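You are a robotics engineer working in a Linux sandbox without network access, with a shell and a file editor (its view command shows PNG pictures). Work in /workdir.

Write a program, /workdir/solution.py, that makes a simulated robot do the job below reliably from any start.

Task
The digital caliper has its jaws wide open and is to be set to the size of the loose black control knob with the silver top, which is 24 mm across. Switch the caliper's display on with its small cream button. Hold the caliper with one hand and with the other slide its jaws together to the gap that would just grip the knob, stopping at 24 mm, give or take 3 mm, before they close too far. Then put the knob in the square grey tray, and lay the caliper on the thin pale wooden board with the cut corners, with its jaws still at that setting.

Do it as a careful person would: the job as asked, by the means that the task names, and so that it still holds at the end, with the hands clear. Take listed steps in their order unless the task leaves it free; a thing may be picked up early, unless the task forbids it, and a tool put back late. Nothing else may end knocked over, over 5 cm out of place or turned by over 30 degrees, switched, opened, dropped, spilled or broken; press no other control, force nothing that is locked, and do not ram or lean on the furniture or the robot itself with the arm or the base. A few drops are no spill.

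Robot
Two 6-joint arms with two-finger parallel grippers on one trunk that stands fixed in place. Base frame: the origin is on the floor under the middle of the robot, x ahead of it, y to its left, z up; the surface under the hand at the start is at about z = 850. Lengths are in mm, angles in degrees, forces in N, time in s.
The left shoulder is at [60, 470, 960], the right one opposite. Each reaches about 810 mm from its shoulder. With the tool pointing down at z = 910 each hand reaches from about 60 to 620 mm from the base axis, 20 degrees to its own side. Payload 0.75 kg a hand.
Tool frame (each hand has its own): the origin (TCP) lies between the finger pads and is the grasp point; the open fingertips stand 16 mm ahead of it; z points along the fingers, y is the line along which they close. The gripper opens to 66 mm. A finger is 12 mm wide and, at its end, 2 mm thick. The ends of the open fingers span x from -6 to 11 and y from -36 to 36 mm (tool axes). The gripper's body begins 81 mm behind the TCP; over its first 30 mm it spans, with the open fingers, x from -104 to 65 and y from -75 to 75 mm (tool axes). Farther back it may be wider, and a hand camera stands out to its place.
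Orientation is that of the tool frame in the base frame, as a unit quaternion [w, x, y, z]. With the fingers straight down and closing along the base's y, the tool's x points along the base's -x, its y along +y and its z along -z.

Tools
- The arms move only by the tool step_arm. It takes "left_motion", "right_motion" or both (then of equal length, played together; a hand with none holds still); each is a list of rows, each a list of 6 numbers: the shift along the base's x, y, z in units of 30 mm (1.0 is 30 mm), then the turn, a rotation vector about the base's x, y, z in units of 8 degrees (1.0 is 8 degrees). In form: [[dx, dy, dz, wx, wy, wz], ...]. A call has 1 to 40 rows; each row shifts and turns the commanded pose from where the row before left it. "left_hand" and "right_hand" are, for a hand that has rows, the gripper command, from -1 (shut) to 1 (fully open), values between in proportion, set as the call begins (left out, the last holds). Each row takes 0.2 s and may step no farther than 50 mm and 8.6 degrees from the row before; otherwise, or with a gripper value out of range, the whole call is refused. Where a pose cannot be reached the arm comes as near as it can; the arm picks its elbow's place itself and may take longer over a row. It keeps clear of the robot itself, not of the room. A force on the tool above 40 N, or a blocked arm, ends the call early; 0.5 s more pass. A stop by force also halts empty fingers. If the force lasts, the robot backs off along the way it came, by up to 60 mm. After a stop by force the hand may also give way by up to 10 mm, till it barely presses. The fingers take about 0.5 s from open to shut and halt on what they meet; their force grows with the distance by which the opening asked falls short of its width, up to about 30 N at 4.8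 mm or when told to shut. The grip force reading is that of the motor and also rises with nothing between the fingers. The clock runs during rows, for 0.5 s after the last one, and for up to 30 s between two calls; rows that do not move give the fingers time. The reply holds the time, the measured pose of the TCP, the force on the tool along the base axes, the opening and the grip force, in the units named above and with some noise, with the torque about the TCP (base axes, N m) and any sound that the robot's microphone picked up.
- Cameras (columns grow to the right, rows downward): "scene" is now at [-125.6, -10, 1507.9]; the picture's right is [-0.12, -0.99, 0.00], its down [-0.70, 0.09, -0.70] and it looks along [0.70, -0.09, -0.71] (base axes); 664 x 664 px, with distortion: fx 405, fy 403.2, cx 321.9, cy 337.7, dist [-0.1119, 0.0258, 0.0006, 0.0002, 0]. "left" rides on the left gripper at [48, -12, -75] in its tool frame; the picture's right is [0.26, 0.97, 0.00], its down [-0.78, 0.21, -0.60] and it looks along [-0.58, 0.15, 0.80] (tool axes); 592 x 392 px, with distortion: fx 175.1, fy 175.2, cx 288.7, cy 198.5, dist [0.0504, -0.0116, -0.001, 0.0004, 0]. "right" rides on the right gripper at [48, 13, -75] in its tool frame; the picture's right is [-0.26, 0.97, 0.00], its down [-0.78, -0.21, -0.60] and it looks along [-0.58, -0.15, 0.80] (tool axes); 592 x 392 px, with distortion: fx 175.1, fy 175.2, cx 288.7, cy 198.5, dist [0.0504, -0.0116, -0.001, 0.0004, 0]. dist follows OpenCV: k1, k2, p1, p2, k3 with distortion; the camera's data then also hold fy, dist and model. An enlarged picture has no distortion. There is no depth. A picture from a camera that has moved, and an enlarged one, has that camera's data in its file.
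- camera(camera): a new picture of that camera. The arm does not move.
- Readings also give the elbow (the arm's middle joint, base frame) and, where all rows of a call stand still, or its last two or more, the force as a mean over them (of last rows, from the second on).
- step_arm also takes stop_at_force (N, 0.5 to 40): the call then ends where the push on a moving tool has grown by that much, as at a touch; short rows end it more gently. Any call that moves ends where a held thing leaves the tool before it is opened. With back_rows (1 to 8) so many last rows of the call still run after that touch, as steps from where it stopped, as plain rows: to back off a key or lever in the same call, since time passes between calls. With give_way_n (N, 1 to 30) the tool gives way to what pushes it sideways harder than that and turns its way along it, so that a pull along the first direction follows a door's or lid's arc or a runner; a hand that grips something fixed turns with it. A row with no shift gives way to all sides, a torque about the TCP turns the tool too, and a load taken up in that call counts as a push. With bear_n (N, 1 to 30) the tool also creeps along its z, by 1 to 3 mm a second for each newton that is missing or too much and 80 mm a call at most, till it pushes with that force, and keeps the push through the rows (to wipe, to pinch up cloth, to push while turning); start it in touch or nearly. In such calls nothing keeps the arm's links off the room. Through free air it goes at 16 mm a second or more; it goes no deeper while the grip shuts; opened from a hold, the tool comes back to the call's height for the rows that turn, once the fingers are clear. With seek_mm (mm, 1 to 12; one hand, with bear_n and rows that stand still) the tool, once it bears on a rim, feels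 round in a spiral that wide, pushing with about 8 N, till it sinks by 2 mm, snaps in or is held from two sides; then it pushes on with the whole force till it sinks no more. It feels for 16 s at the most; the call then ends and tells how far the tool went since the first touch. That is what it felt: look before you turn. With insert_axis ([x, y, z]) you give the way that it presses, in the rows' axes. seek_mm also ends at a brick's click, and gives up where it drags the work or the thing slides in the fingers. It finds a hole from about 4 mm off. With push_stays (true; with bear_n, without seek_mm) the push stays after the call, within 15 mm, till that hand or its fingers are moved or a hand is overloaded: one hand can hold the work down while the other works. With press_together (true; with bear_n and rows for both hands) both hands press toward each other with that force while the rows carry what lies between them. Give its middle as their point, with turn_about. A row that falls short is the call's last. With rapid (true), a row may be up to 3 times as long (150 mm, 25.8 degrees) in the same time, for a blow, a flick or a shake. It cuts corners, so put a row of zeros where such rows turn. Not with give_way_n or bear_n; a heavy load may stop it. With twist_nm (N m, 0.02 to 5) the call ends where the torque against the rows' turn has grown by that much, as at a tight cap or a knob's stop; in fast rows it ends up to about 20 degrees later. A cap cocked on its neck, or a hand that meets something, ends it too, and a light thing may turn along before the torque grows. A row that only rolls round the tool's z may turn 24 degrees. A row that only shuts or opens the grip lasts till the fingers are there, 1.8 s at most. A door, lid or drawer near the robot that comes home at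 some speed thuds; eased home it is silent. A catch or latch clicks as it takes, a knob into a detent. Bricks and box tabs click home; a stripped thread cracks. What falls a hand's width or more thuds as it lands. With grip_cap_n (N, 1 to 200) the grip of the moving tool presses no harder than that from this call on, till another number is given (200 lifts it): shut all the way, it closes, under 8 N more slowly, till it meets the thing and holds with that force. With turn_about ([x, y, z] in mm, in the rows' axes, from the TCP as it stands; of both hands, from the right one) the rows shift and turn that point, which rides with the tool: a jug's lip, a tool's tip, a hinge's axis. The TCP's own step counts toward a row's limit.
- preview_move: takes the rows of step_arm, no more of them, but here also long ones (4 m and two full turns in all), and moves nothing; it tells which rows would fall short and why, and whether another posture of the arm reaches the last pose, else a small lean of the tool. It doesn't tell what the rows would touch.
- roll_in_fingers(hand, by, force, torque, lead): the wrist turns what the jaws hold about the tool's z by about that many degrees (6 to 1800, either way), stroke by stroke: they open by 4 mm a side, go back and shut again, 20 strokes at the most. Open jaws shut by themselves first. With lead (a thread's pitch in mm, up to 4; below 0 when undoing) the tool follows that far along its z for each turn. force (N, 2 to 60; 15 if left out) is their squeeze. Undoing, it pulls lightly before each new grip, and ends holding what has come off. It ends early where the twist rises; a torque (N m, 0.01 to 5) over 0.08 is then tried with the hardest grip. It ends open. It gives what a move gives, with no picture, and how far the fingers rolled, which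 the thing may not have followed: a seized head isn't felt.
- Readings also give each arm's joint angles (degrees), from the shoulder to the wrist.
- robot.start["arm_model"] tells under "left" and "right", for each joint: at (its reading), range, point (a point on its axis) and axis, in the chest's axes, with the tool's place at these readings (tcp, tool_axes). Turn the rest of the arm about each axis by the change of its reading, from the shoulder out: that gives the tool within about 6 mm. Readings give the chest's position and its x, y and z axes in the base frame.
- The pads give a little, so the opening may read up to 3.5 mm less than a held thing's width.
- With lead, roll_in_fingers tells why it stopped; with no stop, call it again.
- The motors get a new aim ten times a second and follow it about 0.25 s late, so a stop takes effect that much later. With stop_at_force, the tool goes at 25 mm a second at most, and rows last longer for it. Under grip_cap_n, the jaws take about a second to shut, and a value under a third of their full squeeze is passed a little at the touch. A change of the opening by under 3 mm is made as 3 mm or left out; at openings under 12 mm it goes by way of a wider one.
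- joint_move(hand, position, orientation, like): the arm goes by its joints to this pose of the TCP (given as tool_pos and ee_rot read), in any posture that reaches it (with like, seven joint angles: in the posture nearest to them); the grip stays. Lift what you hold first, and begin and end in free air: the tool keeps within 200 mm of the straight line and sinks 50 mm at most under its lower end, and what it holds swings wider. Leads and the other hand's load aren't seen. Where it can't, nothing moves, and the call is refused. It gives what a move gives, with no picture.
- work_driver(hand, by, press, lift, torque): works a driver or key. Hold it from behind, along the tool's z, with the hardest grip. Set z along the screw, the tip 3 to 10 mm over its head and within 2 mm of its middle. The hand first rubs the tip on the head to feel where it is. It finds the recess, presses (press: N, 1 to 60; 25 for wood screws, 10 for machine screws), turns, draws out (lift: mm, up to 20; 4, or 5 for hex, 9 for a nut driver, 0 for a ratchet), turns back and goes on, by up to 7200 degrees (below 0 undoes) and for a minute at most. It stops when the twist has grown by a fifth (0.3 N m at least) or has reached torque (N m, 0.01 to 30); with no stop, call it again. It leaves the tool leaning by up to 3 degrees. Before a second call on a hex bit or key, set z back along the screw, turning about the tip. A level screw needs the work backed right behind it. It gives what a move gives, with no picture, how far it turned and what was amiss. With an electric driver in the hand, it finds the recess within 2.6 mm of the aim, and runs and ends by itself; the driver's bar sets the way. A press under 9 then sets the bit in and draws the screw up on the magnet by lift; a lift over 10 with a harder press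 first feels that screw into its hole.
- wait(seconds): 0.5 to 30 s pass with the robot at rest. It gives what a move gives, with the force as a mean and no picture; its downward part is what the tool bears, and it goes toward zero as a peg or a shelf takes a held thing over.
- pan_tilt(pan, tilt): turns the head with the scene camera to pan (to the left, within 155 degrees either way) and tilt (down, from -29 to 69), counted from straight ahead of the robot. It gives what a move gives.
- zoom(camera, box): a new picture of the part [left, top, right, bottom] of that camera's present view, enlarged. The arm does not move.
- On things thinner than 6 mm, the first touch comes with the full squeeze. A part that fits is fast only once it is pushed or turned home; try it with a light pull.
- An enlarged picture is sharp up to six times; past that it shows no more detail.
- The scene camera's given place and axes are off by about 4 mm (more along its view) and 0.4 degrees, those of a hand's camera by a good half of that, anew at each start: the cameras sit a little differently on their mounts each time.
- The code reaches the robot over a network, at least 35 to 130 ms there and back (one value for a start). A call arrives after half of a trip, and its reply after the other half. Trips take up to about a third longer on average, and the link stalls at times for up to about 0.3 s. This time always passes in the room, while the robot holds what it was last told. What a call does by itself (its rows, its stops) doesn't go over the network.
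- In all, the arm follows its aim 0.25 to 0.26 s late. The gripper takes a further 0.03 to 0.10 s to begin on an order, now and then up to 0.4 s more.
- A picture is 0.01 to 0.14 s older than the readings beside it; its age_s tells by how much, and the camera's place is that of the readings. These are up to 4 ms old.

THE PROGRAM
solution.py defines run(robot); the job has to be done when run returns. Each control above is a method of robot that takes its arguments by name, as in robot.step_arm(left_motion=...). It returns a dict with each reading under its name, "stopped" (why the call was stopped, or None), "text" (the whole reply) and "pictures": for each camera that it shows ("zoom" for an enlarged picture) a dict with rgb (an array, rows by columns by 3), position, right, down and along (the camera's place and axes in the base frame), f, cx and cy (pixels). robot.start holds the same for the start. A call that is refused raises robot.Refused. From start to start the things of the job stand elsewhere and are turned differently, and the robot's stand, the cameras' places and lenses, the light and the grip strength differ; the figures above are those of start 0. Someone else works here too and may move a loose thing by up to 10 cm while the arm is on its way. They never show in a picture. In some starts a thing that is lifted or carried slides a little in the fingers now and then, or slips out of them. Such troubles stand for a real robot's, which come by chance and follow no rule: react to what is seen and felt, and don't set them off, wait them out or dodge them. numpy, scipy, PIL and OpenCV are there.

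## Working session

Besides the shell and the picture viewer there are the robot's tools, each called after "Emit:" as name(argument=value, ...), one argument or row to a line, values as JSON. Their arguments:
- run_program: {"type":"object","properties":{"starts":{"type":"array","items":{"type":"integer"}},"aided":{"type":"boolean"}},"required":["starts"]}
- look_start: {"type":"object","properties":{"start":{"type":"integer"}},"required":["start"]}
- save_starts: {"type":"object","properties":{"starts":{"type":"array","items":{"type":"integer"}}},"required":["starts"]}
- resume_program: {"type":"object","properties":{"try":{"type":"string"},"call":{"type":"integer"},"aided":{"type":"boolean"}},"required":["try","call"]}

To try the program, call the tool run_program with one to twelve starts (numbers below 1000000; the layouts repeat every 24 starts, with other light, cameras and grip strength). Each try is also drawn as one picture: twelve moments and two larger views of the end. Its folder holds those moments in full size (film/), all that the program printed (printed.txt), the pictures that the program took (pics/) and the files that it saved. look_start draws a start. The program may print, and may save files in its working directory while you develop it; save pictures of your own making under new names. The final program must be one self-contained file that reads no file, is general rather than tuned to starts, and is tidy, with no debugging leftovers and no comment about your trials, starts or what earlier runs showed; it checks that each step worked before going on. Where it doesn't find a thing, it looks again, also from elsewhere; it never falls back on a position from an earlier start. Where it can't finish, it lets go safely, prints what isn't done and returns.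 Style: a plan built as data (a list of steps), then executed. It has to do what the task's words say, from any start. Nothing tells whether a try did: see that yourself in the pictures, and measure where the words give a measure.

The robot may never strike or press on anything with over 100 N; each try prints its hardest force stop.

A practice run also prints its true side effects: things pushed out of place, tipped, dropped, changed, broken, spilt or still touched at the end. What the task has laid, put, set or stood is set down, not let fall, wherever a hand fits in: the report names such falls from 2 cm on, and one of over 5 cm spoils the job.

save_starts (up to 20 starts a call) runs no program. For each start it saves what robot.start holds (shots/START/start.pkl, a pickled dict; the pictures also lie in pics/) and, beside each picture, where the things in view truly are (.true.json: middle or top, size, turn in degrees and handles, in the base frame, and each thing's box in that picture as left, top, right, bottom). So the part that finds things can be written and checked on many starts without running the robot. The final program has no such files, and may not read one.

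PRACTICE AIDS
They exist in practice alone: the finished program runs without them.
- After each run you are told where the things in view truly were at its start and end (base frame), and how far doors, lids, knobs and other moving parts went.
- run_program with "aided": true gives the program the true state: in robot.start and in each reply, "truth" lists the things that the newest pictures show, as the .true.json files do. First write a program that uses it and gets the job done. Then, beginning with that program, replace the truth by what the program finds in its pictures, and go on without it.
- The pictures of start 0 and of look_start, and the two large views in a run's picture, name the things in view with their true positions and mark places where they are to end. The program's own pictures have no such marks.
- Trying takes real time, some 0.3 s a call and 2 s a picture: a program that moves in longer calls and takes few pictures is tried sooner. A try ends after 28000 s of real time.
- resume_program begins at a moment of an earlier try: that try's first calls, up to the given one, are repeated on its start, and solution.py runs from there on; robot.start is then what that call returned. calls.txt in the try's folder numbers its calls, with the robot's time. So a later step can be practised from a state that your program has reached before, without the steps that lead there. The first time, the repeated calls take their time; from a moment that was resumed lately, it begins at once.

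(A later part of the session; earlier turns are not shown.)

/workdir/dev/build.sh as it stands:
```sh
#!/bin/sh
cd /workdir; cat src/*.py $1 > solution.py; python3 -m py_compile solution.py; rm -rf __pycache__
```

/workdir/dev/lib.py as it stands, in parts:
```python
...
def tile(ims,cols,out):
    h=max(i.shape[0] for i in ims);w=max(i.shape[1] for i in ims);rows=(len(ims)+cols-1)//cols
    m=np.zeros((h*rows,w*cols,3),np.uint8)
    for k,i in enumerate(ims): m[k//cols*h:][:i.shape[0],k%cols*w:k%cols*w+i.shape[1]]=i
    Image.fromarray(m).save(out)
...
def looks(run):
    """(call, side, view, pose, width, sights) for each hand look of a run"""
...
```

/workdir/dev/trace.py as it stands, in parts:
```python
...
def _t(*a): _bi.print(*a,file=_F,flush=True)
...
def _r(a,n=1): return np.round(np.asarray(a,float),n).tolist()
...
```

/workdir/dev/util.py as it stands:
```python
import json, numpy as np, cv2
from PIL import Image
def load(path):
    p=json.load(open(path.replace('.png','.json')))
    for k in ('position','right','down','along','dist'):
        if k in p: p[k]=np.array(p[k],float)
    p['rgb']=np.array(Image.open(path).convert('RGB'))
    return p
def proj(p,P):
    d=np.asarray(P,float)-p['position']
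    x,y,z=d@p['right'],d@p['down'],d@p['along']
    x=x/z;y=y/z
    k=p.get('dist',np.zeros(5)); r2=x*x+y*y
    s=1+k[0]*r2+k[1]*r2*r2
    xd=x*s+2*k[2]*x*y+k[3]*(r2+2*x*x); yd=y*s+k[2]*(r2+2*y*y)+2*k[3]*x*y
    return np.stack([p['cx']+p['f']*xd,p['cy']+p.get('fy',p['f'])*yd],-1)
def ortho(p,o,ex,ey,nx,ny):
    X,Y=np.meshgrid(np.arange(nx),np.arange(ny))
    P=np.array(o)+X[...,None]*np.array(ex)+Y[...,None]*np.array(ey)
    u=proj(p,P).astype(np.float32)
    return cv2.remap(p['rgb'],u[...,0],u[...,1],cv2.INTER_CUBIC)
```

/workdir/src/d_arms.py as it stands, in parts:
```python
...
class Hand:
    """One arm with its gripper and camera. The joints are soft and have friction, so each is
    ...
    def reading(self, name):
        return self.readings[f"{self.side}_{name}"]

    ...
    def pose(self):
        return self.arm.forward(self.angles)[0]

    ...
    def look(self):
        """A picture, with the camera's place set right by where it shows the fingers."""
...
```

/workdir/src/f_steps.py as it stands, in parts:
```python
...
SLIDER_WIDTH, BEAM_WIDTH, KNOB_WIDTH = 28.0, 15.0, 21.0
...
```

Emit:
run_program(
  starts=[1056,1057,1058,1059,1060,1061,1062,1063,1064,1065,1066,1067],
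)

```text
start 1056: the program ran to its end; ended at 275 s after 146 calls; force stops 0; side effects: none; picture: runs/032_start1056/film.png
truly, at the start (base frame, mm): digital caliper middle [347.0, -24.0, 853.0], turned -90.0 degrees; caliper slider middle [359.0, -20.0, 857.0], slid to 70.0 (shut 0.0, open 149.0); spare control knob middle [450.0, 100.0, 857.0], turned -90.0 degrees; grey tray top [480.0, 200.0, 854.0], turned -90.0 degrees; maple cover blank middle [291.0, -307.0, 854.0], turned 19.0 degrees; grey tray middle [480.0, 200.0, 862.0], turned -90.0 degrees; soldering jig middle [540.0, 20.0, 864.0], turned -75.0 degrees; pot nut spanner middle [480.0, 325.0, 851.0], turned -88.0 degrees; white guitar pick middle [528.0, 295.0, 851.0], turned -86.0 degrees; orange guitar pick middle [528.0, 335.0, 851.0], turned -122.0 degrees
truly, at the end (base frame, mm): caliper power button middle [305.0, -272.0, 872.0], slid to -0.0 (shut 0.0, open 1.0); digital caliper middle [282.0, -314.0, 861.0], turned -117.0 degrees; caliper slider middle [314.0, -274.0, 864.0], slid to 24.1 (shut 0.0, open 149.0); spare control knob middle [481.0, 197.0, 861.0], turned -90.0 degrees; grey tray top [480.0, 200.0, 854.0], turned -90.0 degrees; maple cover blank middle [291.0, -307.0, 854.0], turned 19.0 degrees; spare guitar neck middle [505.0, -453.0, 863.0], turned -90.0 degrees; pot nut spanner middle [480.0, 325.0, 851.0], turned -88.0 degrees; brass wire brush middle [532.0, 519.0, 862.0], turned -98.0 degrees; orange guitar pick middle [528.0, 335.0, 851.0], turned -122.0 degrees; kitchen scale tare button middle [594.0, -425.0, 869.0], slid to -0.0 (shut 0.0, open 2.0); long fret stone middle [575.0, -535.0, 856.0], turned -86.0 degrees; white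 guitar pick middle [528.0, 295.0, 851.0], turned -86.0 degrees; grey tray middle [480.0, 200.0, 862.0], turned -90.0 degrees; yoghurt cup middle [584.0, 594.0, 877.0], turned -160.0 degrees; green screwdriver middle [568.0, -695.0, 858.0], turned -85.0 degrees
truly, parts that move: caliper slider slides from 0 (shut) to 149 (open) mm: 70 at the start, 24.1 to 73 on the way, 24.1 at the end; filter pointer knob turns from 0 (shut) to 150 (open) degrees: 135 at the start, 135 to 135 on the way, 135 at the end; caliper power button slides from 0 (shut) to 1 (open) mm: -0 at the start, -0 to 1 on the way, -0 at the end; amplifier volume knob turns from 0 (shut) to 300 (open) degrees: 0 at the start, 0 to 0 on the way, 0 at the end; kitchen scale tare button slides from 0 (shut) to 2 (open) mm: -0 at the start, -0 to -0 on the way, -0 at the end
Next: switch the caliper's display on.
Next: slide the jaws to the knob's size.
Next: put the knob in the tray.
Next: lay the caliper on the board.
The job is done.

start 1057: the program ran to its end; ended at 288 s after 158 calls; force stops 0; side effects: none; picture: runs/032_start1057/film.png
truly, at the start (base frame, mm): digital caliper middle [331.0, -18.0, 853.0], turned -95.0 degrees; caliper slider middle [342.0, -15.0, 857.0], slid to 70.0 (shut 0.0, open 149.0); spare control knob middle [449.0, 92.0, 857.0], turned 19.0 degrees; grey tray top [552.0, 136.0, 854.0], turned -113.0 degrees; maple cover blank middle [357.0, -356.0, 854.0], turned 4.0 degrees; soldering jig middle [540.0, -30.0, 864.0], turned -75.0 degrees; pot nut spanner middle [480.0, 275.0, 851.0], turned -88.0 degrees; grey tray middle [552.0, 136.0, 862.0], turned -113.0 degrees; white guitar pick middle [528.0, 245.0, 851.0], turned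 -86.0 degrees; orange guitar pick middle [528.0, 285.0, 851.0], turned -122.0 degrees
truly, at the end (base frame, mm): caliper power button middle [373.0, -342.0, 872.0], slid to -0.0 (shut 0.0, open 1.0); digital caliper middle [339.0, -377.0, 861.0], turned -131.0 degrees; caliper slider middle [381.0, -346.0, 864.0], slid to 23.3 (shut 0.0, open 149.0); spare control knob middle [555.0, 135.0, 861.0], turned 19.0 degrees; grey tray top [552.0, 136.0, 854.0], turned -113.0 degrees; maple cover blank middle [357.0, -356.0, 854.0], turned 4.0 degrees; spare guitar neck middle [505.0, -503.0, 863.0], turned -90.0 degrees; brass wire brush middle [532.0, 469.0, 862.0], turned -98.0 degrees; pot nut spanner middle [480.0, 275.0, 851.0], turned -88.0 degrees; kitchen scale tare button middle [594.0, -475.0, 869.0], slid to -0.0 (shut 0.0, open 2.0); orange guitar pick middle [528.0, 285.0, 851.0], turned -122.0 degrees; yoghurt cup middle [584.0, 544.0, 877.0], turned -160.0 degrees; long fret stone middle [575.0, -585.0, 856.0], turned -86.0 degrees; plastic template middle [309.0, 610.0, 731.0], turned -90.0 degrees; white guitar pick middle [528.0, 245.0, 851.0], turned -86.0 degrees; green screwdriver middle [568.0, -745.0, 858.0], turned -85.0 degrees
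truly, parts that move: caliper slider slides from 0 (shut) to 149 (open) mm: 70 at the start, 23.3 to 73.1 on the way, 23.3 at the end; caliper power button slides from 0 (shut) to 1 (open) mm: -0 at the start, -0 to 1 on the way, -0 at the end; amplifier volume knob turns from 0 (shut) to 300 (open) degrees: 0 at the start, 0 to 0 on the way, 0 at the end; amplifier power switch turns from -22 (shut) to 22 (open) degrees: -22 at the start, -22 to -22 on the way, -22 at the end; kitchen scale tare button slides from 0 (shut) to 2 (open) mm: -0 at the start, -0 to -0 on the way, -0 at the end; filter pointer knob turns from 0 (shut) to 150 (open) degrees: 135 at the start, 135 to 135 on the way, 135 at the end
Next: switch the caliper's display on.
Next: slide the jaws to the knob's size.
Next: put the knob in the tray.
Next: lay the caliper on the board.
The job is done.

start 1058: the program ran to its end; ended at 280 s after 156 calls; force stops 0; side effects: none; picture: runs/032_start1058/film.png
truly, at the start (base frame, mm): digital caliper middle [397.0, -24.0, 853.0], turned -90.0 degrees; caliper slider middle [409.0, -20.0, 857.0], slid to 70.0 (shut 0.0, open 149.0); spare control knob middle [500.0, 100.0, 857.0], turned -90.0 degrees; grey tray top [572.0, 193.0, 854.0], turned 97.0 degrees; maple cover blank middle [425.0, -248.0, 854.0], turned -121.0 degrees; grey tray middle [572.0, 193.0, 862.0], turned 97.0 degrees; soldering jig middle [590.0, 20.0, 864.0], turned -75.0 degrees; pot nut spanner middle [530.0, 325.0, 851.0], turned -88.0 degrees; white guitar pick middle [578.0, 295.0, 851.0], turned -86.0 degrees
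truly, at the end (base frame, mm): caliper power button middle [445.0, -214.0, 872.0], slid to -0.0 (shut 0.0, open 1.0); digital caliper middle [419.0, -253.0, 861.0], turned -119.0 degrees; caliper slider middle [453.0, -216.0, 864.0], slid to 24.5 (shut 0.0, open 149.0); spare control knob middle [573.0, 192.0, 861.0], turned -90.0 degrees; grey tray top [572.0, 193.0, 854.0], turned 97.0 degrees; maple cover blank middle [424.0, -247.0, 854.0], turned -120.0 degrees; spare guitar neck middle [555.0, -453.0, 863.0], turned -90.0 degrees; pot nut spanner middle [530.0, 325.0, 851.0], turned -88.0 degrees; brass wire brush middle [582.0, 519.0, 862.0], turned -98.0 degrees; orange guitar pick middle [578.0, 335.0, 851.0], turned -122.0 degrees; kitchen scale tare button middle [644.0, -425.0, 869.0], slid to -0.0 (shut 0.0, open 2.0); long fret stone middle [625.0, -535.0, 856.0], turned -86.0 degrees; white guitar pick middle [578.0, 295.0, 851.0], turned -86.0 degrees; plastic template middle [359.0, 660.0, 731.0], turned -90.0 degrees; yoghurt cup middle [634.0, 594.0, 877.0], turned -160.0 degrees; green screwdriver middle [618.0, -695.0, 858.0], turned -85.0 degrees
truly, parts that move: caliper slider slides from 0 (shut) to 149 (open) mm: 70 at the start, 24.5 to 70.3 on the way, 24.5 at the end; filter pointer knob turns from 0 (shut) to 150 (open) degrees: 135 at the start, 135 to 135 on the way, 135 at the end; caliper power button slides from 0 (shut) to 1 (open) mm: -0 at the start, -0 to 1 on the way, -0 at the end; amplifier volume knob turns from 0 (shut) to 300 (open) degrees: 0 at the start, 0 to 0 on the way, 0 at the end; kitchen scale tare button slides from 0 (shut) to 2 (open) mm: -0 at the start, -0 to -0 on the way, -0 at the end
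Next: switch the caliper's display on.
Next: slide the jaws to the knob's size.
Next: put the knob in the tray.
Next: lay the caliper on the board.
The job is done.

start 1059: the program ran to its end; ended at 266 s after 140 calls; force stops 0; side effects: none; picture: runs/032_start1059/film.png
truly, at the start (base frame, mm): digital caliper middle [341.0, -47.0, 853.0], turned -99.0 degrees; caliper slider middle [353.0, -45.0, 857.0], slid to 70.0 (shut 0.0, open 149.0); spare control knob middle [450.0, 50.0, 857.0], turned -90.0 degrees; grey tray top [475.0, 139.0, 854.0], turned -15.0 degrees; maple cover blank middle [264.0, -272.0, 854.0], turned 155.0 degrees; grey tray middle [475.0, 139.0, 862.0], turned -15.0 degrees; soldering jig middle [540.0, -30.0, 864.0], turned -75.0 degrees; pot nut spanner middle [480.0, 275.0, 851.0], turned -88.0 degrees; white guitar pick middle [528.0, 245.0, 851.0], turned -85.0 degrees; orange guitar pick middle [528.0, 285.0, 851.0], turned -121.0 degrees; steel bridge plate middle [645.0, -40.0, 857.0], turned -98.0 degrees
truly, at the end (base frame, mm): caliper power button middle [243.0, -247.0, 872.0], slid to -0.0 (shut 0.0, open 1.0); digital caliper middle [268.0, -286.0, 861.0], turned -55.0 degrees; caliper slider middle [249.0, -240.0, 864.0], slid to 25.6 (shut 0.0, open 149.0); spare control knob middle [479.0, 139.0, 861.0], turned -90.0 degrees; grey tray top [475.0, 139.0, 854.0], turned -15.0 degrees; maple cover blank middle [264.0, -272.0, 854.0], turned 156.0 degrees; spare guitar neck middle [505.0, -503.0, 863.0], turned -90.0 degrees; brass wire brush middle [532.0, 469.0, 862.0], turned -97.0 degrees; pot nut spanner middle [480.0, 275.0, 851.0], turned -88.0 degrees; kitchen scale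 tare button middle [594.0, -475.0, 869.0], slid to -0.0 (shut 0.0, open 2.0); orange guitar pick middle [528.0, 285.0, 851.0], turned -121.0 degrees; yoghurt cup middle [584.0, 545.0, 877.0], turned -160.0 degrees; long fret stone middle [575.0, -585.0, 856.0], turned -86.0 degrees; white guitar pick middle [528.0, 245.0, 851.0], turned -85.0 degrees; plastic template middle [308.0, 610.0, 731.0], turned -90.0 degrees; grey tray middle [475.0, 139.0, 862.0], turned -15.0 degrees
truly, parts that move: caliper slider slides from 0 (shut) to 149 (open) mm: 70 at the start, 24.1 to 74.5 on the way, 25.6 at the end; filter pointer knob turns from 0 (shut) to 150 (open) degrees: 135 at the start, 135 to 135 on the way, 135 at the end; bass tone knob turns from 0 (shut) to 300 (open) degrees: 250 at the start, 250 to 250 on the way, 250 at the end; kitchen scale tare button slides from 0 (shut) to 2 (open) mm: -0 at the start, -0 to -0 on the way, -0 at the end; caliper power button slides from 0 (shut) to 1 (open) mm: -0 at the start, -0 to 1 on the way, -0 at the end; amplifier volume knob turns from 0 (shut) to 300 (open) degrees: 0 at the start, 0 to 0 on the way, 0 at the end
Next: switch the caliper's display on.
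Next: slide the jaws to the knob's size.
Next: put the knob in the tray.
Next: lay the caliper on the board.
The job is done.

start 1060: the program ran to its end; ended at 274 s after 148 calls; force stops 0; side effects: none; picture: runs/032_start1060/film.png
truly, at the start (base frame, mm): digital caliper middle [397.0, -24.0, 853.0], turned -90.0 degrees; caliper slider middle [409.0, -20.0, 857.0], slid to 70.0 (shut 0.0, open 149.0); spare control knob middle [500.0, 100.0, 857.0], turned -90.0 degrees; grey tray top [548.0, 196.0, 854.0], turned 8.0 degrees; maple cover blank middle [341.0, -304.0, 854.0], turned 147.0 degrees; grey tray middle [548.0, 196.0, 862.0], turned 8.0 degrees; soldering jig middle [590.0, 20.0, 864.0], turned -75.0 degrees; pot nut spanner middle [530.0, 325.0, 851.0], turned -88.0 degrees
truly, at the end (base frame, mm): caliper power button middle [321.0, -271.0, 872.0], slid to -0.0 (shut 0.0, open 1.0); digital caliper middle [342.0, -313.0, 861.0], turned -61.0 degrees; caliper slider middle [328.0, -265.0, 864.0], slid to 24.3 (shut 0.0, open 149.0); spare control knob middle [549.0, 195.0, 861.0], turned -90.0 degrees; grey tray top [548.0, 196.0, 854.0], turned 8.0 degrees; maple cover blank middle [341.0, -303.0, 854.0], turned 147.0 degrees; spare guitar neck middle [555.0, -453.0, 863.0], turned -90.0 degrees; pot nut spanner middle [530.0, 325.0, 851.0], turned -88.0 degrees; brass wire brush middle [582.0, 519.0, 862.0], turned -98.0 degrees; orange guitar pick middle [578.0, 335.0, 851.0], turned -122.0 degrees; white guitar pick middle [578.0, 295.0, 851.0], turned -86.0 degrees; kitchen scale tare button middle [644.0, -425.0, 869.0], slid to -0.0 (shut 0.0, open 2.0); long fret stone middle [625.0, -535.0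, 856.0], turned -86.0 degrees; plastic template middle [359.0, 660.0, 731.0], turned -90.0 degrees; grey tray middle [548.0, 196.0, 862.0], turned 8.0 degrees; yoghurt cup middle [634.0, 594.0, 877.0], turned -160.0 degrees
truly, parts that move: caliper slider slides from 0 (shut) to 149 (open) mm: 70 at the start, 24.3 to 71.2 on the way, 24.3 at the end; filter pointer knob turns from 0 (shut) to 150 (open) degrees: 135 at the start, 135 to 135 on the way, 135 at the end; kitchen scale tare button slides from 0 (shut) to 2 (open) mm: -0 at the start, -0 to -0 on the way, -0 at the end; caliper power button slides from 0 (shut) to 1 (open) mm: -0 at the start, -0 to 1 on the way, -0 at the end; amplifier volume knob turns from 0 (shut) to 300 (open) degrees: 0 at the start, 0 to 0 on the way, 0 at the end
Next: switch the caliper's display on.
Next: slide the jaws to the knob's size.
Next: put the knob in the tray.
Next: lay the caliper on the board.
The job is done.

start 1061: the program ran to its end; ended at 279 s after 152 calls; force stops 0; side effects: none; picture: runs/032_start1061/film.png
truly, at the start (base frame, mm): digital caliper middle [348.0, 26.0, 853.0], turned -90.0 degrees; caliper slider middle [359.0, 30.0, 857.0], slid to 70.0 (shut 0.0, open 149.0); spare control knob middle [450.0, 150.0, 857.0], turned -90.0 degrees; grey tray top [457.0, 251.0, 854.0], turned 7.0 degrees; maple cover blank middle [327.0, -227.0, 854.0], turned 10.0 degrees; grey tray middle [457.0, 251.0, 862.0], turned 7.0 degrees; soldering jig middle [540.0, 70.0, 864.0], turned -75.0 degrees; pot nut spanner middle [480.0, 375.0, 851.0], turned -88.0 degrees; white guitar pick middle [528.0, 345.0, 851.0], turned -85.0 degrees; orange guitar pick middle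 [528.0, 385.0, 851.0], turned -121.0 degrees
truly, at the end (base frame, mm): caliper power button middle [352.0, -197.0, 872.0], slid to -0.0 (shut 0.0, open 1.0); digital caliper middle [323.0, -234.0, 861.0], turned -125.0 degrees; caliper slider middle [360.0, -200.0, 864.0], slid to 24.3 (shut 0.0, open 149.0); spare control knob middle [458.0, 249.0, 861.0], turned -90.0 degrees; grey tray top [457.0, 251.0, 854.0], turned 7.0 degrees; maple cover blank middle [330.0, -228.0, 854.0], turned 9.0 degrees; spare guitar neck middle [505.0, -403.0, 863.0], turned -90.0 degrees; pot nut spanner middle [480.0, 375.0, 851.0], turned -88.0 degrees; orange guitar pick middle [528.0, 385.0, 851.0], turned -121.0 degrees; grey tray middle [457.0, 251.0, 862.0], turned 7.0 degrees; white guitar pick middle [528.0, 345.0, 851.0], turned -85.0 degrees; brass wire brush middle [532.0, 569.0, 862.0], turned -97.0 degrees; long fret stone middle [575.0, -485.0, 856.0], turned -86.0 degrees; kitchen scale tare button middle [594.0, -375.0, 869.0], slid to -0.0 (shut 0.0, open 2.0); green screwdriver middle [568.0, -645.0, 858.0], turned -85.0 degrees; orange screwdriver middle [613.0, -635.0, 858.0], turned -85.0 degrees
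truly, parts that move: caliper slider slides from 0 (shut) to 149 (open) mm: 70 at the start, 24.3 to 73.4 on the way, 24.3 at the end; filter pointer knob turns from 0 (shut) to 150 (open) degrees: 135 at the start, 135 to 135 on the way, 135 at the end; amplifier volume knob turns from 0 (shut) to 300 (open) degrees: 0 at the start, 0 to 0 on the way, 0 at the end; kitchen scale tare button slides from 0 (shut) to 2 (open) mm: -0 at the start, -0 to -0 on the way, -0 at the end; caliper power button slides from 0 (shut) to 1 (open) mm: -0 at the start, -0 to 1 on the way, -0 at the end
Next: switch the caliper's display on.
Next: slide the jaws to the knob's size.
Next: put the knob in the tray.
Next: lay the caliper on the board.
The job is done.

start 1062: the program ran to its end; ended at 391 s after 216 calls; force stops 0; side effects: none; picture: runs/032_start1062/film.png
truly, at the start (base frame, mm): digital caliper middle [363.0, 74.0, 853.0], turned 1.0 degrees; caliper slider middle [359.0, 85.0, 857.0], slid to 70.0 (shut 0.0, open 149.0); spare control knob middle [450.0, 140.0, 857.0], turned 152.0 degrees; grey tray top [506.0, 245.0, 854.0], turned 155.0 degrees; maple cover blank middle [372.0, -290.0, 854.0], turned -101.0 degrees; grey tray middle [506.0, 245.0, 862.0], turned 155.0 degrees; soldering jig middle [540.0, 70.0, 864.0], turned -75.0 degrees; pot nut spanner middle [480.0, 375.0, 851.0], turned -88.0 degrees; white guitar pick middle [528.0, 345.0, 851.0], turned -86.0 degrees; orange guitar pick middle [528.0, 385.0, 851.0], turned -122.0 degrees; steel bridge plate middle [645.0, 60.0, 857.0], turned -98.0 degrees; amplifier volume knob middle [720.0, 328.0, 1053.0], turned to 0.0 degrees (shut 0.0, open 300.0)
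truly, at the end (base frame, mm): caliper power button middle [381.0, -253.0, 872.0], slid to -0.0 (shut 0.0, open 1.0); digital caliper middle [369.0, -298.0, 861.0], turned -102.0 degrees; caliper slider middle [390.0, -253.0, 864.0], slid to 25.0 (shut 0.0, open 149.0); spare control knob middle [513.0, 241.0, 861.0], turned 169.0 degrees; grey tray top [506.0, 245.0, 854.0], turned 155.0 degrees; maple cover blank middle [372.0, -290.0, 854.0], turned -101.0 degrees; spare guitar neck middle [505.0, -403.0, 863.0], turned -90.0 degrees; pot nut spanner middle [480.0, 375.0, 851.0], turned -88.0 degrees; orange guitar pick middle [528.0, 385.0, 851.0], turned -122.0 degrees; white guitar pick middle [528.0, 345.0, 851.0], turned -86.0 degrees; brass wire brush middle [532.0, 569.0, 862.0], turned -98.0 degrees; long fret stone middle [575.0, -485.0, 856.0], turned -86.0 degrees; kitchen scale tare button middle [594.0, -375.0, 869.0], slid to -0.0 (shut 0.0, open 2.0); grey tray middle [506.0, 245.0, 862.0], turned 155.0 degrees; green screwdriver middle [568.0, -645.0, 858.0], turned -85.0 degrees; yoghurt cup middle [584.0, 644.0, 877.0], turned -160.0 degrees
truly, parts that move: caliper slider slides from 0 (shut) to 149 (open) mm: 70 at the start, 23.9 to 74.5 on the way, 25 at the end; amplifier volume knob turns from 0 (shut) to 300 (open) degrees: 0 at the start, 0 to 0 on the way, 0 at the end; filter pointer knob turns from 0 (shut) to 150 (open) degrees: 135 at the start, 135 to 135 on the way, 135 at the end; caliper power button slides from 0 (shut) to 1 (open) mm: -0 at the start, -0 to 1 on the way, -0 at the end; kitchen scale tare button slides from 0 (shut) to 2 (open) mm: -0 at the start, -0 to -0 on the way, -0 at the end; amplifier power switch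 turns from -22 (shut) to 22 (open) degrees: -22 at the start, -22 to -22 on the way, -22 at the end
Next: switch the caliper's display on.
Next: slide the jaws to the knob's size.
Next: slide the jaws to the knob's size.
Next: put the knob in the tray.
Next: lay the caliper on the board.
Beginning again: stopped in row 6 (right hand): the held thing left the tool; the commanded pose is now the measured one.
Next: lay the caliper on the board.
The job is done.

start 1063: the program ran to its end; ended at 283 s after 149 calls; force stops 0; side effects: none; picture: runs/032_start1063/film.png
truly, at the start (base frame, mm): digital caliper middle [397.0, -18.0, 853.0], turned -100.0 degrees; caliper slider middle [409.0, -16.0, 857.0], slid to 70.0 (shut 0.0, open 149.0); spare control knob middle [501.0, 80.0, 857.0], turned -32.0 degrees; grey tray top [545.0, 204.0, 854.0], turned 95.0 degrees; maple cover blank middle [347.0, -304.0, 854.0], turned -104.0 degrees; grey tray middle [545.0, 204.0, 862.0], turned 95.0 degrees; soldering jig middle [590.0, 20.0, 864.0], turned -75.0 degrees; pot nut spanner middle [530.0, 325.0, 851.0], turned -88.0 degrees; white guitar pick middle [578.0, 295.0, 851.0], turned -86.0 degrees
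truly, at the end (base frame, mm): caliper power button middle [349.0, -265.0, 872.0], slid to -0.0 (shut 0.0, open 1.0); digital caliper middle [336.0, -310.0, 861.0], turned -104.0 degrees; caliper slider middle [358.0, -265.0, 864.0], slid to 24.6 (shut 0.0, open 149.0); spare control knob middle [547.0, 202.0, 861.0], turned -31.0 degrees; grey tray top [545.0, 204.0, 854.0], turned 95.0 degrees; maple cover blank middle [347.0, -304.0, 854.0], turned -104.0 degrees; spare guitar neck middle [555.0, -453.0, 863.0], turned -90.0 degrees; pot nut spanner middle [530.0, 325.0, 851.0], turned -88.0 degrees; brass wire brush middle [582.0, 519.0, 862.0], turned -98.0 degrees; orange guitar pick middle [578.0, 335.0, 851.0], turned -122.0 degrees; white guitar pick middle [578.0, 295.0, 851.0], turned -86.0 degrees; kitchen scale tare button middle [644.0, -425.0, 869.0], slid to -0.0 (shut 0.0, open 2.0); long fret stone middle [625.0, -535.0, 856.0], turned -86.0 degrees; grey tray middle [545.0, 204.0, 862.0], turned 95.0 degrees; plastic template middle [359.0, 660.0, 731.0], turned -90.0 degrees; yoghurt cup middle [634.0, 594.0, 877.0], turned -160.0 degrees
truly, parts that move: caliper slider slides from 0 (shut) to 149 (open) mm: 70 at the start, 24.5 to 74.6 on the way, 24.6 at the end; filter pointer knob turns from 0 (shut) to 150 (open) degrees: 135 at the start, 135 to 135 on the way, 135 at the end; caliper power button slides from 0 (shut) to 1 (open) mm: -0 at the start, -0 to 1 on the way, -0 at the end; amplifier volume knob turns from 0 (shut) to 300 (open) degrees: 0 at the start, 0 to 0 on the way, 0 at the end; kitchen scale tare button slides from 0 (shut) to 2 (open) mm: -0 at the start, -0 to -0 on the way, -0 at the end
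Next: switch the caliper's display on.
Next: slide the jaws to the knob's size.
Next: put the knob in the tray.
Next: lay the caliper on the board.
The job is done.

start 1064: the program ran to its end; ended at 282 s after 148 calls; force stops 0; side effects: none; picture: runs/032_start1064/film.png
truly, at the start (base frame, mm): digital caliper middle [341.0, 41.0, 853.0], turned -80.0 degrees; caliper slider middle [351.0, 46.0, 857.0], slid to 70.0 (shut 0.0, open 149.0); spare control knob middle [456.0, 140.0, 857.0], turned 48.0 degrees; grey tray top [518.0, 244.0, 854.0], turned -106.0 degrees; maple cover blank middle [287.0, -208.0, 854.0], turned 0.0 degrees; grey tray middle [518.0, 244.0, 862.0], turned -106.0 degrees; soldering jig middle [540.0, 70.0, 864.0], turned -75.0 degrees; pot nut spanner middle [480.0, 375.0, 851.0], turned -88.0 degrees; white guitar pick middle [528.0, 345.0, 851.0], turned -86.0 degrees; orange guitar pick middle [528.0, 385.0, 851.0], turned -122.0 degrees; steel bridge plate middle [645.0, 60.0, 857.0], turned -98.0 degrees; amplifier volume knob middle [720.0, 328.0, 1053.0], turned to 0.0 degrees (shut 0.0, open 300.0)
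truly, at the end (base frame, mm): caliper power button middle [268.0, -177.0, 872.0], slid to -0.0 (shut 0.0, open 1.0); digital caliper middle [291.0, -220.0, 861.0], turned -59.0 degrees; caliper slider middle [275.0, -171.0, 864.0], slid to 23.3 (shut 0.0, open 149.0); spare control knob middle [520.0, 245.0, 861.0], turned 45.0 degrees; grey tray top [518.0, 244.0, 854.0], turned -106.0 degrees; maple cover blank middle [287.0, -208.0, 854.0], turned 0.0 degrees; spare guitar neck middle [505.0, -403.0, 863.0], turned -90.0 degrees; pot nut spanner middle [480.0, 375.0, 851.0], turned -88.0 degrees; orange guitar pick middle [528.0, 385.0, 851.0], turned -122.0 degrees; white guitar pick middle [528.0, 345.0, 851.0], turned -86.0 degrees; brass wire brush middle [532.0, 569.0, 862.0], turned -98.0 degrees; long fret stone middle [575.0, -485.0, 856.0], turned -86.0 degrees; kitchen scale tare button middle [594.0, -375.0, 869.0], slid to -0.0 (shut 0.0, open 2.0); green screwdriver middle [568.0, -645.0, 858.0], turned -85.0 degrees; grey tray middle [518.0, 244.0, 862.0], turned -106.0 degrees; orange screwdriver middle [613.0, -635.0, 858.0], turned -85.0 degrees
truly, parts that move: caliper slider slides from 0 (shut) to 149 (open) mm: 70 at the start, 23.3 to 73.2 on the way, 23.3 at the end; amplifier volume knob turns from 0 (shut) to 300 (open) degrees: 0 at the start, 0 to 0 on the way, 0 at the end; filter pointer knob turns from 0 (shut) to 150 (open) degrees: 135 at the start, 135 to 135 on the way, 135 at the end; kitchen scale tare button slides from 0 (shut) to 2 (open) mm: -0 at the start, -0 to -0 on the way, -0 at the end; caliper power button slides from 0 (shut) to 1 (open) mm: -0 at the start, -0 to 1 on the way, -0 at the end; amplifier power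 switch turns from -22 (shut) to 22 (open) degrees: -22 at the start, -22 to -22 on the way, -22 at the end
Next: switch the caliper's display on.
Next: slide the jaws to the knob's size.
Next: put the knob in the tray.
Next: lay the caliper on the board.
The job is done.

start 1065: the program ran to its end; ended at 318 s after 176 calls; force stops 0; side effects: none; picture: runs/032_start1065/film.png
truly, at the start (base frame, mm): digital caliper middle [397.0, -24.0, 853.0], turned -90.0 degrees; caliper slider middle [409.0, -20.0, 857.0], slid to 70.0 (shut 0.0, open 149.0); spare control knob middle [497.0, 111.0, 857.0], turned 116.0 degrees; grey tray top [598.0, 165.0, 854.0], turned -72.0 degrees; maple cover blank middle [358.0, -245.0, 854.0], turned -111.0 degrees; grey tray middle [598.0, 165.0, 862.0], turned -72.0 degrees; pot nut spanner middle [530.0, 325.0, 851.0], turned -88.0 degrees; soldering jig middle [590.0, 20.0, 864.0], turned -75.0 degrees; white guitar pick middle [578.0, 295.0, 851.0], turned -86.0 degrees
truly, at the end (base frame, mm): caliper power button middle [374.0, -213.0, 872.0], slid to -0.0 (shut 0.0, open 1.0); digital caliper middle [354.0, -256.0, 861.0], turned -112.0 degrees; caliper slider middle [383.0, -214.0, 864.0], slid to 24.4 (shut 0.0, open 149.0); spare control knob middle [603.0, 160.0, 861.0], turned 115.0 degrees; grey tray top [598.0, 165.0, 854.0], turned -72.0 degrees; maple cover blank middle [363.0, -246.0, 854.0], turned -112.0 degrees; spare guitar neck middle [555.0, -453.0, 863.0], turned -90.0 degrees; pot nut spanner middle [530.0, 325.0, 851.0], turned -88.0 degrees; brass wire brush middle [582.0, 519.0, 862.0], turned -98.0 degrees; orange guitar pick middle [578.0, 335.0, 851.0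], turned -122.0 degrees; white guitar pick middle [578.0, 295.0, 851.0], turned -86.0 degrees; long fret stone middle [625.0, -535.0, 856.0], turned -86.0 degrees; kitchen scale tare button middle [644.0, -425.0, 869.0], slid to -0.0 (shut 0.0, open 2.0); plastic template middle [359.0, 660.0, 731.0], turned -90.0 degrees; yoghurt cup middle [634.0, 594.0, 877.0], turned -160.0 degrees; green screwdriver middle [618.0, -695.0, 858.0], turned -85.0 degrees
truly, parts that move: caliper slider slides from 0 (shut) to 149 (open) mm: 70 at the start, 24.4 to 73.1 on the way, 24.4 at the end; filter pointer knob turns from 0 (shut) to 150 (open) degrees: 135 at the start, 135 to 135 on the way, 135 at the end; caliper power button slides from 0 (shut) to 1 (open) mm: -0 at the start, -0 to 1 on the way, -0 at the end; amplifier volume knob turns from 0 (shut) to 300 (open) degrees: 0 at the start, 0 to 0 on the way, 0 at the end; kitchen scale tare button slides from 0 (shut) to 2 (open) mm: -0 at the start, -0 to -0 on the way, -0 at the end
Next: switch the caliper's display on.
Next: slide the jaws to the knob's size.
Next: put the knob in the tray.
Next: lay the caliper on the board.
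Beginning again: stopped in row 7 (right hand): the held thing left the tool; the commanded pose is now the measured one.
Next: lay the caliper on the board.
The job is done.

start 1066: the program ran to its end; ended at 265 s after 146 calls; force stops 0; side effects: none; picture: runs/032_start1066/film.png
truly, at the start (base frame, mm): digital caliper middle [348.0, 26.0, 853.0], turned -90.0 degrees; caliper slider middle [359.0, 30.0, 857.0], slid to 70.0 (shut 0.0, open 149.0); spare control knob middle [450.0, 150.0, 857.0], turned -90.0 degrees; grey tray top [475.0, 244.0, 854.0], turned 156.0 degrees; maple cover blank middle [341.0, -201.0, 854.0], turned 8.0 degrees; grey tray middle [475.0, 244.0, 862.0], turned 156.0 degrees; pot nut spanner middle [480.0, 375.0, 851.0], turned -88.0 degrees; soldering jig middle [540.0, 70.0, 864.0], turned -75.0 degrees; white guitar pick middle [528.0, 345.0, 851.0], turned -85.0 degrees; orange guitar pick middle [528.0, 385.0, 851.0], turned -121.0 degrees; amplifier volume knob middle [720.0, 328.0, 1053.0], turned to 0.0 degrees (shut 0.0, open 300.0); steel bridge plate middle [645.0, 60.0, 857.0], turned -98.0 degrees; silver jack plug middle [708.0, 374.0, 1053.0], turned -90.0 degrees
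truly, at the end (base frame, mm): caliper power button middle [352.0, -175.0, 872.0], slid to -0.0 (shut 0.0, open 1.0); digital caliper middle [320.0, -213.0, 861.0], turned -127.0 degrees; caliper slider middle [360.0, -178.0, 864.0], slid to 22.3 (shut 0.0, open 149.0); spare control knob middle [479.0, 242.0, 861.0], turned -91.0 degrees; grey tray top [475.0, 244.0, 854.0], turned 156.0 degrees; maple cover blank middle [341.0, -201.0, 854.0], turned 8.0 degrees; pot nut spanner middle [480.0, 375.0, 851.0], turned -88.0 degrees; spare guitar neck middle [505.0, -403.0, 863.0], turned -90.0 degrees; orange guitar pick middle [528.0, 385.0, 851.0], turned -121.0 degrees; white guitar pick middle [528.0, 345.0, 851.0], turned -85.0 degrees; brass wire brush middle [532.0, 569.0, 862.0], turned -97.0 degrees; grey tray middle [475.0, 244.0, 862.0], turned 156.0 degrees; long fret stone middle [575.0, -485.0, 856.0], turned -86.0 degrees; kitchen scale tare button middle [594.0, -375.0, 869.0], slid to -0.0 (shut 0.0, open 2.0); green screwdriver middle [568.0, -645.0, 858.0], turned -85.0 degrees; orange screwdriver middle [613.0, -635.0, 858.0], turned -85.0 degrees
truly, parts that move: caliper slider slides from 0 (shut) to 149 (open) mm: 70 at the start, 22.3 to 71.9 on the way, 22.3 at the end; amplifier volume knob turns from 0 (shut) to 300 (open) degrees: 0 at the start, 0 to 0 on the way, 0 at the end; filter pointer knob turns from 0 (shut) to 150 (open) degrees: 135 at the start, 135 to 135 on the way, 135 at the end; caliper power button slides from 0 (shut) to 1 (open) mm: -0 at the start, -0 to 1 on the way, -0 at the end; kitchen scale tare button slides from 0 (shut) to 2 (open) mm: -0 at the start, -0 to -0 on the way, -0 at the end
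Next: switch the caliper's display on.
Next: slide the jaws to the knob's size.
Next: put the knob in the tray.
Next: lay the caliper on the board.
The job is done.

start 1067: the program ran to its end; ended at 297 s after 162 calls; force stops 0; side effects: none; picture: runs/032_start1067/film.png
truly, at the start (base frame, mm): digital caliper middle [396.0, -11.0, 853.0], turned -109.0 degrees; caliper slider middle [408.0, -11.0, 857.0], slid to 70.0 (shut 0.0, open 149.0); spare control knob middle [502.0, 88.0, 857.0], turned 115.0 degrees; grey tray top [546.0, 190.0, 854.0], turned 8.0 degrees; maple cover blank middle [430.0, -285.0, 854.0], turned -63.0 degrees; grey tray middle [546.0, 190.0, 862.0], turned 8.0 degrees; soldering jig middle [590.0, 20.0, 864.0], turned -75.0 degrees; pot nut spanner middle [530.0, 325.0, 851.0], turned -88.0 degrees; white guitar pick middle [578.0, 295.0, 851.0], turned -86.0 degrees
truly, at the end (base frame, mm): caliper power button middle [423.0, -250.0, 872.0], slid to -0.0 (shut 0.0, open 1.0); digital caliper middle [431.0, -298.0, 861.0], turned -78.0 degrees; caliper slider middle [432.0, -247.0, 864.0], slid to 23.2 (shut 0.0, open 149.0); spare control knob middle [555.0, 186.0, 861.0], turned 110.0 degrees; grey tray top [546.0, 190.0, 854.0], turned 8.0 degrees; maple cover blank middle [430.0, -285.0, 854.0], turned -63.0 degrees; spare guitar neck middle [555.0, -453.0, 863.0], turned -90.0 degrees; pot nut spanner middle [530.0, 325.0, 851.0], turned -88.0 degrees; brass wire brush middle [582.0, 519.0, 862.0], turned -98.0 degrees; orange guitar pick middle [578.0, 335.0, 851.0], turned -122.0 degrees; white guitar pick middle [578.0, 295.0, 851.0], turned -86.0 degrees; plastic template middle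 [359.0, 660.0, 731.0], turned -90.0 degrees; kitchen scale tare button middle [644.0, -425.0, 869.0], slid to -0.0 (shut 0.0, open 2.0); long fret stone middle [625.0, -535.0, 856.0], turned -86.0 degrees; grey tray middle [546.0, 190.0, 862.0], turned 8.0 degrees; yoghurt cup middle [634.0, 594.0, 877.0], turned -160.0 degrees
truly, parts that move: caliper slider slides from 0 (shut) to 149 (open) mm: 70 at the start, 23.1 to 73.1 on the way, 23.2 at the end; filter pointer knob turns from 0 (shut) to 150 (open) degrees: 135 at the start, 135 to 135 on the way, 135 at the end; caliper power button slides from 0 (shut) to 1 (open) mm: -0 at the start, -0 to 1 on the way, -0 at the end; amplifier volume knob turns from 0 (shut) to 300 (open) degrees: 0 at the start, 0 to 0 on the way, 0 at the end; kitchen scale tare button slides from 0 (shut) to 2 (open) mm: -0 at the start, -0 to -0 on the way, -0 at the end
Next: switch the caliper's display on.
Beginning again: the caliper has been moved.
Next: switch the caliper's display on.
Next: slide the jaws to the knob's size.
Next: put the knob in the tray.
Next: lay the caliper on the board.
The job is done.
```

```bash
cd /workdir; cat > dev/pregrip.py <<'E'
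_grip0=Hand.grip
def _grip(h,width):
    _grip0(h,width)
    if width==SLIDER_WIDTH and h.side=='right': h.look()
Hand.grip=_grip
_send0=Hand.send
def _send(h,rows,**o):
    try: _send0(h,rows,**o)
    finally:
        if h.gripped_at is not None and len(rows)>4: _t('      held',h.side,len(rows),'w',h.reading('width'),'grip',h.reading('grasp_force'),_r(h.pose[:3,3],0))
Hand.send=_send
E
dev/build.sh "dev/trace.py dev/pregrip.py"
```

```text
(no output)
```

Emit:
run_program(
  starts=[1062,1065],
  aided=true,
)

```text
start 1062: the program ran to its end; ended at 404 s after 227 calls; force stops 0; side effects: none; picture: runs/033_start1062/film.png
truly, at the start (base frame, mm): digital caliper middle [363.0, 74.0, 853.0], turned 1.0 degrees; caliper slider middle [359.0, 85.0, 857.0], slid to 70.0 (shut 0.0, open 149.0); spare control knob middle [450.0, 140.0, 857.0], turned 152.0 degrees; grey tray top [506.0, 245.0, 854.0], turned 155.0 degrees; maple cover blank middle [372.0, -290.0, 854.0], turned -101.0 degrees; grey tray middle [506.0, 245.0, 862.0], turned 155.0 degrees; soldering jig middle [540.0, 70.0, 864.0], turned -75.0 degrees; pot nut spanner middle [480.0, 375.0, 851.0], turned -88.0 degrees; white guitar pick middle [528.0, 345.0, 851.0], turned -86.0 degrees; orange guitar pick middle [528.0, 385.0, 851.0], turned -122.0 degrees; steel bridge plate middle [645.0, 60.0, 857.0], turned -98.0 degrees; amplifier volume knob middle [720.0, 328.0, 1053.0], turned to 0.0 degrees (shut 0.0, open 300.0)
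truly, at the end (base frame, mm): caliper power button middle [383.0, -250.0, 872.0], slid to -0.0 (shut 0.0, open 1.0); digital caliper middle [371.0, -297.0, 861.0], turned -102.0 degrees; caliper slider middle [392.0, -250.0, 864.0], slid to 23.2 (shut 0.0, open 149.0); spare control knob middle [509.0, 243.0, 861.0], turned 155.0 degrees; grey tray top [506.0, 245.0, 854.0], turned 155.0 degrees; maple cover blank middle [374.0, -290.0, 854.0], turned -101.0 degrees; spare guitar neck middle [505.0, -403.0, 863.0], turned -90.0 degrees; pot nut spanner middle [480.0, 375.0, 851.0], turned -88.0 degrees; orange guitar pick middle [528.0, 385.0, 851.0], turned -122.0 degrees; white guitar pick middle [528.0, 345.0, 851.0], turned -86.0 degrees; brass wire brush middle [532.0, 569.0, 862.0], turned -98.0 degrees; long fret stone middle [575.0, -485.0, 856.0], turned -86.0 degrees; kitchen scale tare button middle [594.0, -375.0, 869.0], slid to -0.0 (shut 0.0, open 2.0); grey tray middle [506.0, 245.0, 862.0], turned 155.0 degrees; green screwdriver middle [568.0, -645.0, 858.0], turned -85.0 degrees; orange screwdriver middle [613.0, -635.0, 858.0], turned -85.0 degrees
truly, parts that move: caliper slider slides from 0 (shut) to 149 (open) mm: 70 at the start, 23.2 to 73.3 on the way, 23.2 at the end; amplifier volume knob turns from 0 (shut) to 300 (open) degrees: 0 at the start, 0 to 0 on the way, 0 at the end; filter pointer knob turns from 0 (shut) to 150 (open) degrees: 135 at the start, 135 to 135 on the way, 135 at the end; caliper power button slides from 0 (shut) to 1 (open) mm: -0 at the start, -0 to 1 on the way, -0 at the end; kitchen scale tare button slides from 0 (shut) to 2 (open) mm: -0 at the start, -0 to -0 on the way, -0 at the end; amplifier power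 switch turns from -22 (shut) to 22 (open) degrees: -22 at the start, -22 to -22 on the way, -22 at the end
[11] Beginning again: the caliper is not where it was.
[52] Beginning again: stopped in row 6 (left hand): the held thing left the tool; the commanded pose is now the measured one.
[227] The job is done.
calls 227 real 529

start 1065: the program ran to its end; ended at 262 s after 155 calls; force stops 0; side effects: none; picture: runs/033_start1065/film.png
truly, at the start (base frame, mm): digital caliper middle [397.0, -24.0, 853.0], turned -90.0 degrees; caliper slider middle [409.0, -20.0, 857.0], slid to 70.0 (shut 0.0, open 149.0); spare control knob middle [497.0, 111.0, 857.0], turned 116.0 degrees; grey tray top [598.0, 165.0, 854.0], turned -72.0 degrees; maple cover blank middle [358.0, -245.0, 854.0], turned -111.0 degrees; grey tray middle [598.0, 165.0, 862.0], turned -72.0 degrees; pot nut spanner middle [530.0, 325.0, 851.0], turned -88.0 degrees; soldering jig middle [590.0, 20.0, 864.0], turned -75.0 degrees; white guitar pick middle [578.0, 295.0, 851.0], turned -86.0 degrees
truly, at the end (base frame, mm): caliper power button middle [370.0, -214.0, 872.0], slid to -0.0 (shut 0.0, open 1.0); digital caliper middle [351.0, -257.0, 861.0], turned -112.0 degrees; caliper slider middle [379.0, -215.0, 864.0], slid to 23.9 (shut 0.0, open 149.0); spare control knob middle [606.0, 159.0, 861.0], turned 119.0 degrees; grey tray top [598.0, 165.0, 854.0], turned -72.0 degrees; maple cover blank middle [358.0, -245.0, 854.0], turned -111.0 degrees; spare guitar neck middle [555.0, -453.0, 863.0], turned -90.0 degrees; pot nut spanner middle [530.0, 325.0, 851.0], turned -88.0 degrees; brass wire brush middle [582.0, 519.0, 862.0], turned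 -98.0 degrees; orange guitar pick middle [578.0, 335.0, 851.0], turned -122.0 degrees; white guitar pick middle [578.0, 295.0, 851.0], turned -86.0 degrees; long fret stone middle [625.0, -535.0, 856.0], turned -86.0 degrees; kitchen scale tare button middle [644.0, -425.0, 869.0], slid to -0.0 (shut 0.0, open 2.0); plastic template middle [359.0, 660.0, 731.0], turned -90.0 degrees; yoghurt cup middle [634.0, 594.0, 877.0], turned -160.0 degrees; green screwdriver middle [618.0, -695.0, 858.0], turned -85.0 degrees
truly, parts that move: caliper slider slides from 0 (shut) to 149 (open) mm: 70 at the start, 23.9 to 72.5 on the way, 23.9 at the end; filter pointer knob turns from 0 (shut) to 150 (open) degrees: 135 at the start, 135 to 135 on the way, 135 at the end; caliper power button slides from 0 (shut) to 1 (open) mm: -0 at the start, -0 to 1 on the way, -0 at the end; amplifier volume knob turns from 0 (shut) to 300 (open) degrees: 0 at the start, 0 to 0 on the way, 0 at the end; kitchen scale tare button slides from 0 (shut) to 2 (open) mm: -0 at the start, -0 to -0 on the way, -0 at the end
[155] The job is done.
calls 155 real 340
```

```bash
cd /workdir; cp /tmp/solution_032.py solution.py; grep -E "held|open_to 0 |stopped|Next" runs/033_start1062/trace.txt | cut -c1-260 | head -24; echo; grep -E "held|open_to 0 " runs/033_start1065/trace.txt | tail -7 | cut -c1-130; cat > /tmp/v.py <<'E'
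import sys; sys.path.insert(0,'/workdir/dev')
from lib import *
ims=[]
for run in ('runs/033_start1062','runs/033_start1065'):
    l=[l for l in looks(run) if l['side']=='right' and l['width']<32][-1]
    ims.append(cv2.resize(np.array(Image.open(l['file']).convert('RGB'))[60:260,160:440],(560,400),interpolation=cv2.INTER_CUBIC))
for run in ('runs/030_start1033','runs/030_start1041','runs/032_start1062','runs/032_start1065'):
    fs=sorted(glob.glob(run+'/pics/*_scene.png'),key=lambda f:int(os.path.basename(f).split('_')[0]))
    ims.append(cv2.resize(np.array(Image.open(fs[-2]).convert('RGB'))[290:490,250:530],(560,400),interpolation=cv2.INTER_CUBIC))
tile(ims,3,'/tmp/v.png')
E
python3 /tmp/v.py
```

```text
Next: switch the caliper's display on.
 [9] left open_to 0 -> 0.0 17.1 [362.0, 77.0, 924.7] [3.0, -3.0, 6.0]
Next: switch the caliper's display on.
 [20] left open_to 0 -> 0.0 16.8 [303.2, 33.9, 926.7] [-2.0, 2.0, 3.0]
Next: slide the jaws to the knob's size.
 [51] left open_to 0 -> 28.1 24.1 [308.1, 43.9, 871.0] [1.0, -4.0, 6.0]
   stopped: clock: 107.0 | left_tool_pos: [309.7, 43.6, 910.6] | left_ee_rot: [0.258, 0.117, 0.959, -0.003] | left_force: [0.5, 0.5, -0.3] | left_moment: [-0.16, -0.07, -0.12] | left_width: 0.0 | left_grasp_force: 18.6 | left_joint angles: [69.9, 22.5, 0.0, 93
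      held left 7 w 0.0 grip 18.6 [308.0, 44.0, 908.0]
   ! move stopped in row 6 (left hand): the held thing left the tool; the commanded pose is now the measured one
Beginning again: stopped in row 6 (left hand): the held thing left the tool; the commanded pose is now the measured one.
Next: slide the jaws to the knob's size.
 [73] left open_to 0 -> 28.1 24.1 [309.4, 44.2, 871.2] [0.0, -4.0, 8.0]
      held left 7 w 28.1 grip 24.3 [309.0, 44.0, 908.0]
      held left 10 w 28.1 grip 24.1 [321.0, 33.0, 908.0]
      held left 10 w 28.1 grip 24.1 [329.0, 27.0, 906.0]
      held left 10 w 28.1 grip 23.9 [342.0, 18.0, 908.0]
      held left 10 w 28.1 grip 24.0 [353.0, 9.0, 906.0]
      held left 7 w 28.1 grip 23.5 [353.0, 7.0, 884.0]
Next: slide the jaws to the knob's size.
 [112] right open_to 0 -> 14.9 23.8 [352.7, -93.4, 867.8] [3.0, 0.0, 0.0]
 [123] left open_to 0 -> 28.1 24.0 [354.1, 9.7, 872.2] [-1.0, 1.0, 6.0]
      held left 18 w 28.1 grip 23.7 [354.0, 53.0, 873.0]
Next: put the knob in the tray.
 [156] left open_to 0 -> 19.8 24.2 [450.2, 141.9, 871.0] [-6.0, 6.0, 4.0]

      held left 7 w 18.9 grip 33.0 [615.0, 173.0, 890.0]
 [126] right open_to 0 -> 27.9 33.5 [420.9, 25.8, 869.4] [-4.0, -4.0, 5.0]
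      held right 7 w 27.9 grip 33.1 [420.0, 26.0, 907.0]
      held right 10 w 27.9 grip 33.2 [410.0, -53.0, 912.0]
      held right 10 w 27.9 grip 33.0 [399.0, -137.0, 911.0]
      held right 10 w 27.9 grip 33.6 [391.0, -217.0, 912.0]
      held right 7 w 27.9 grip 33.1 [388.0, -217.0, 890.0]
```

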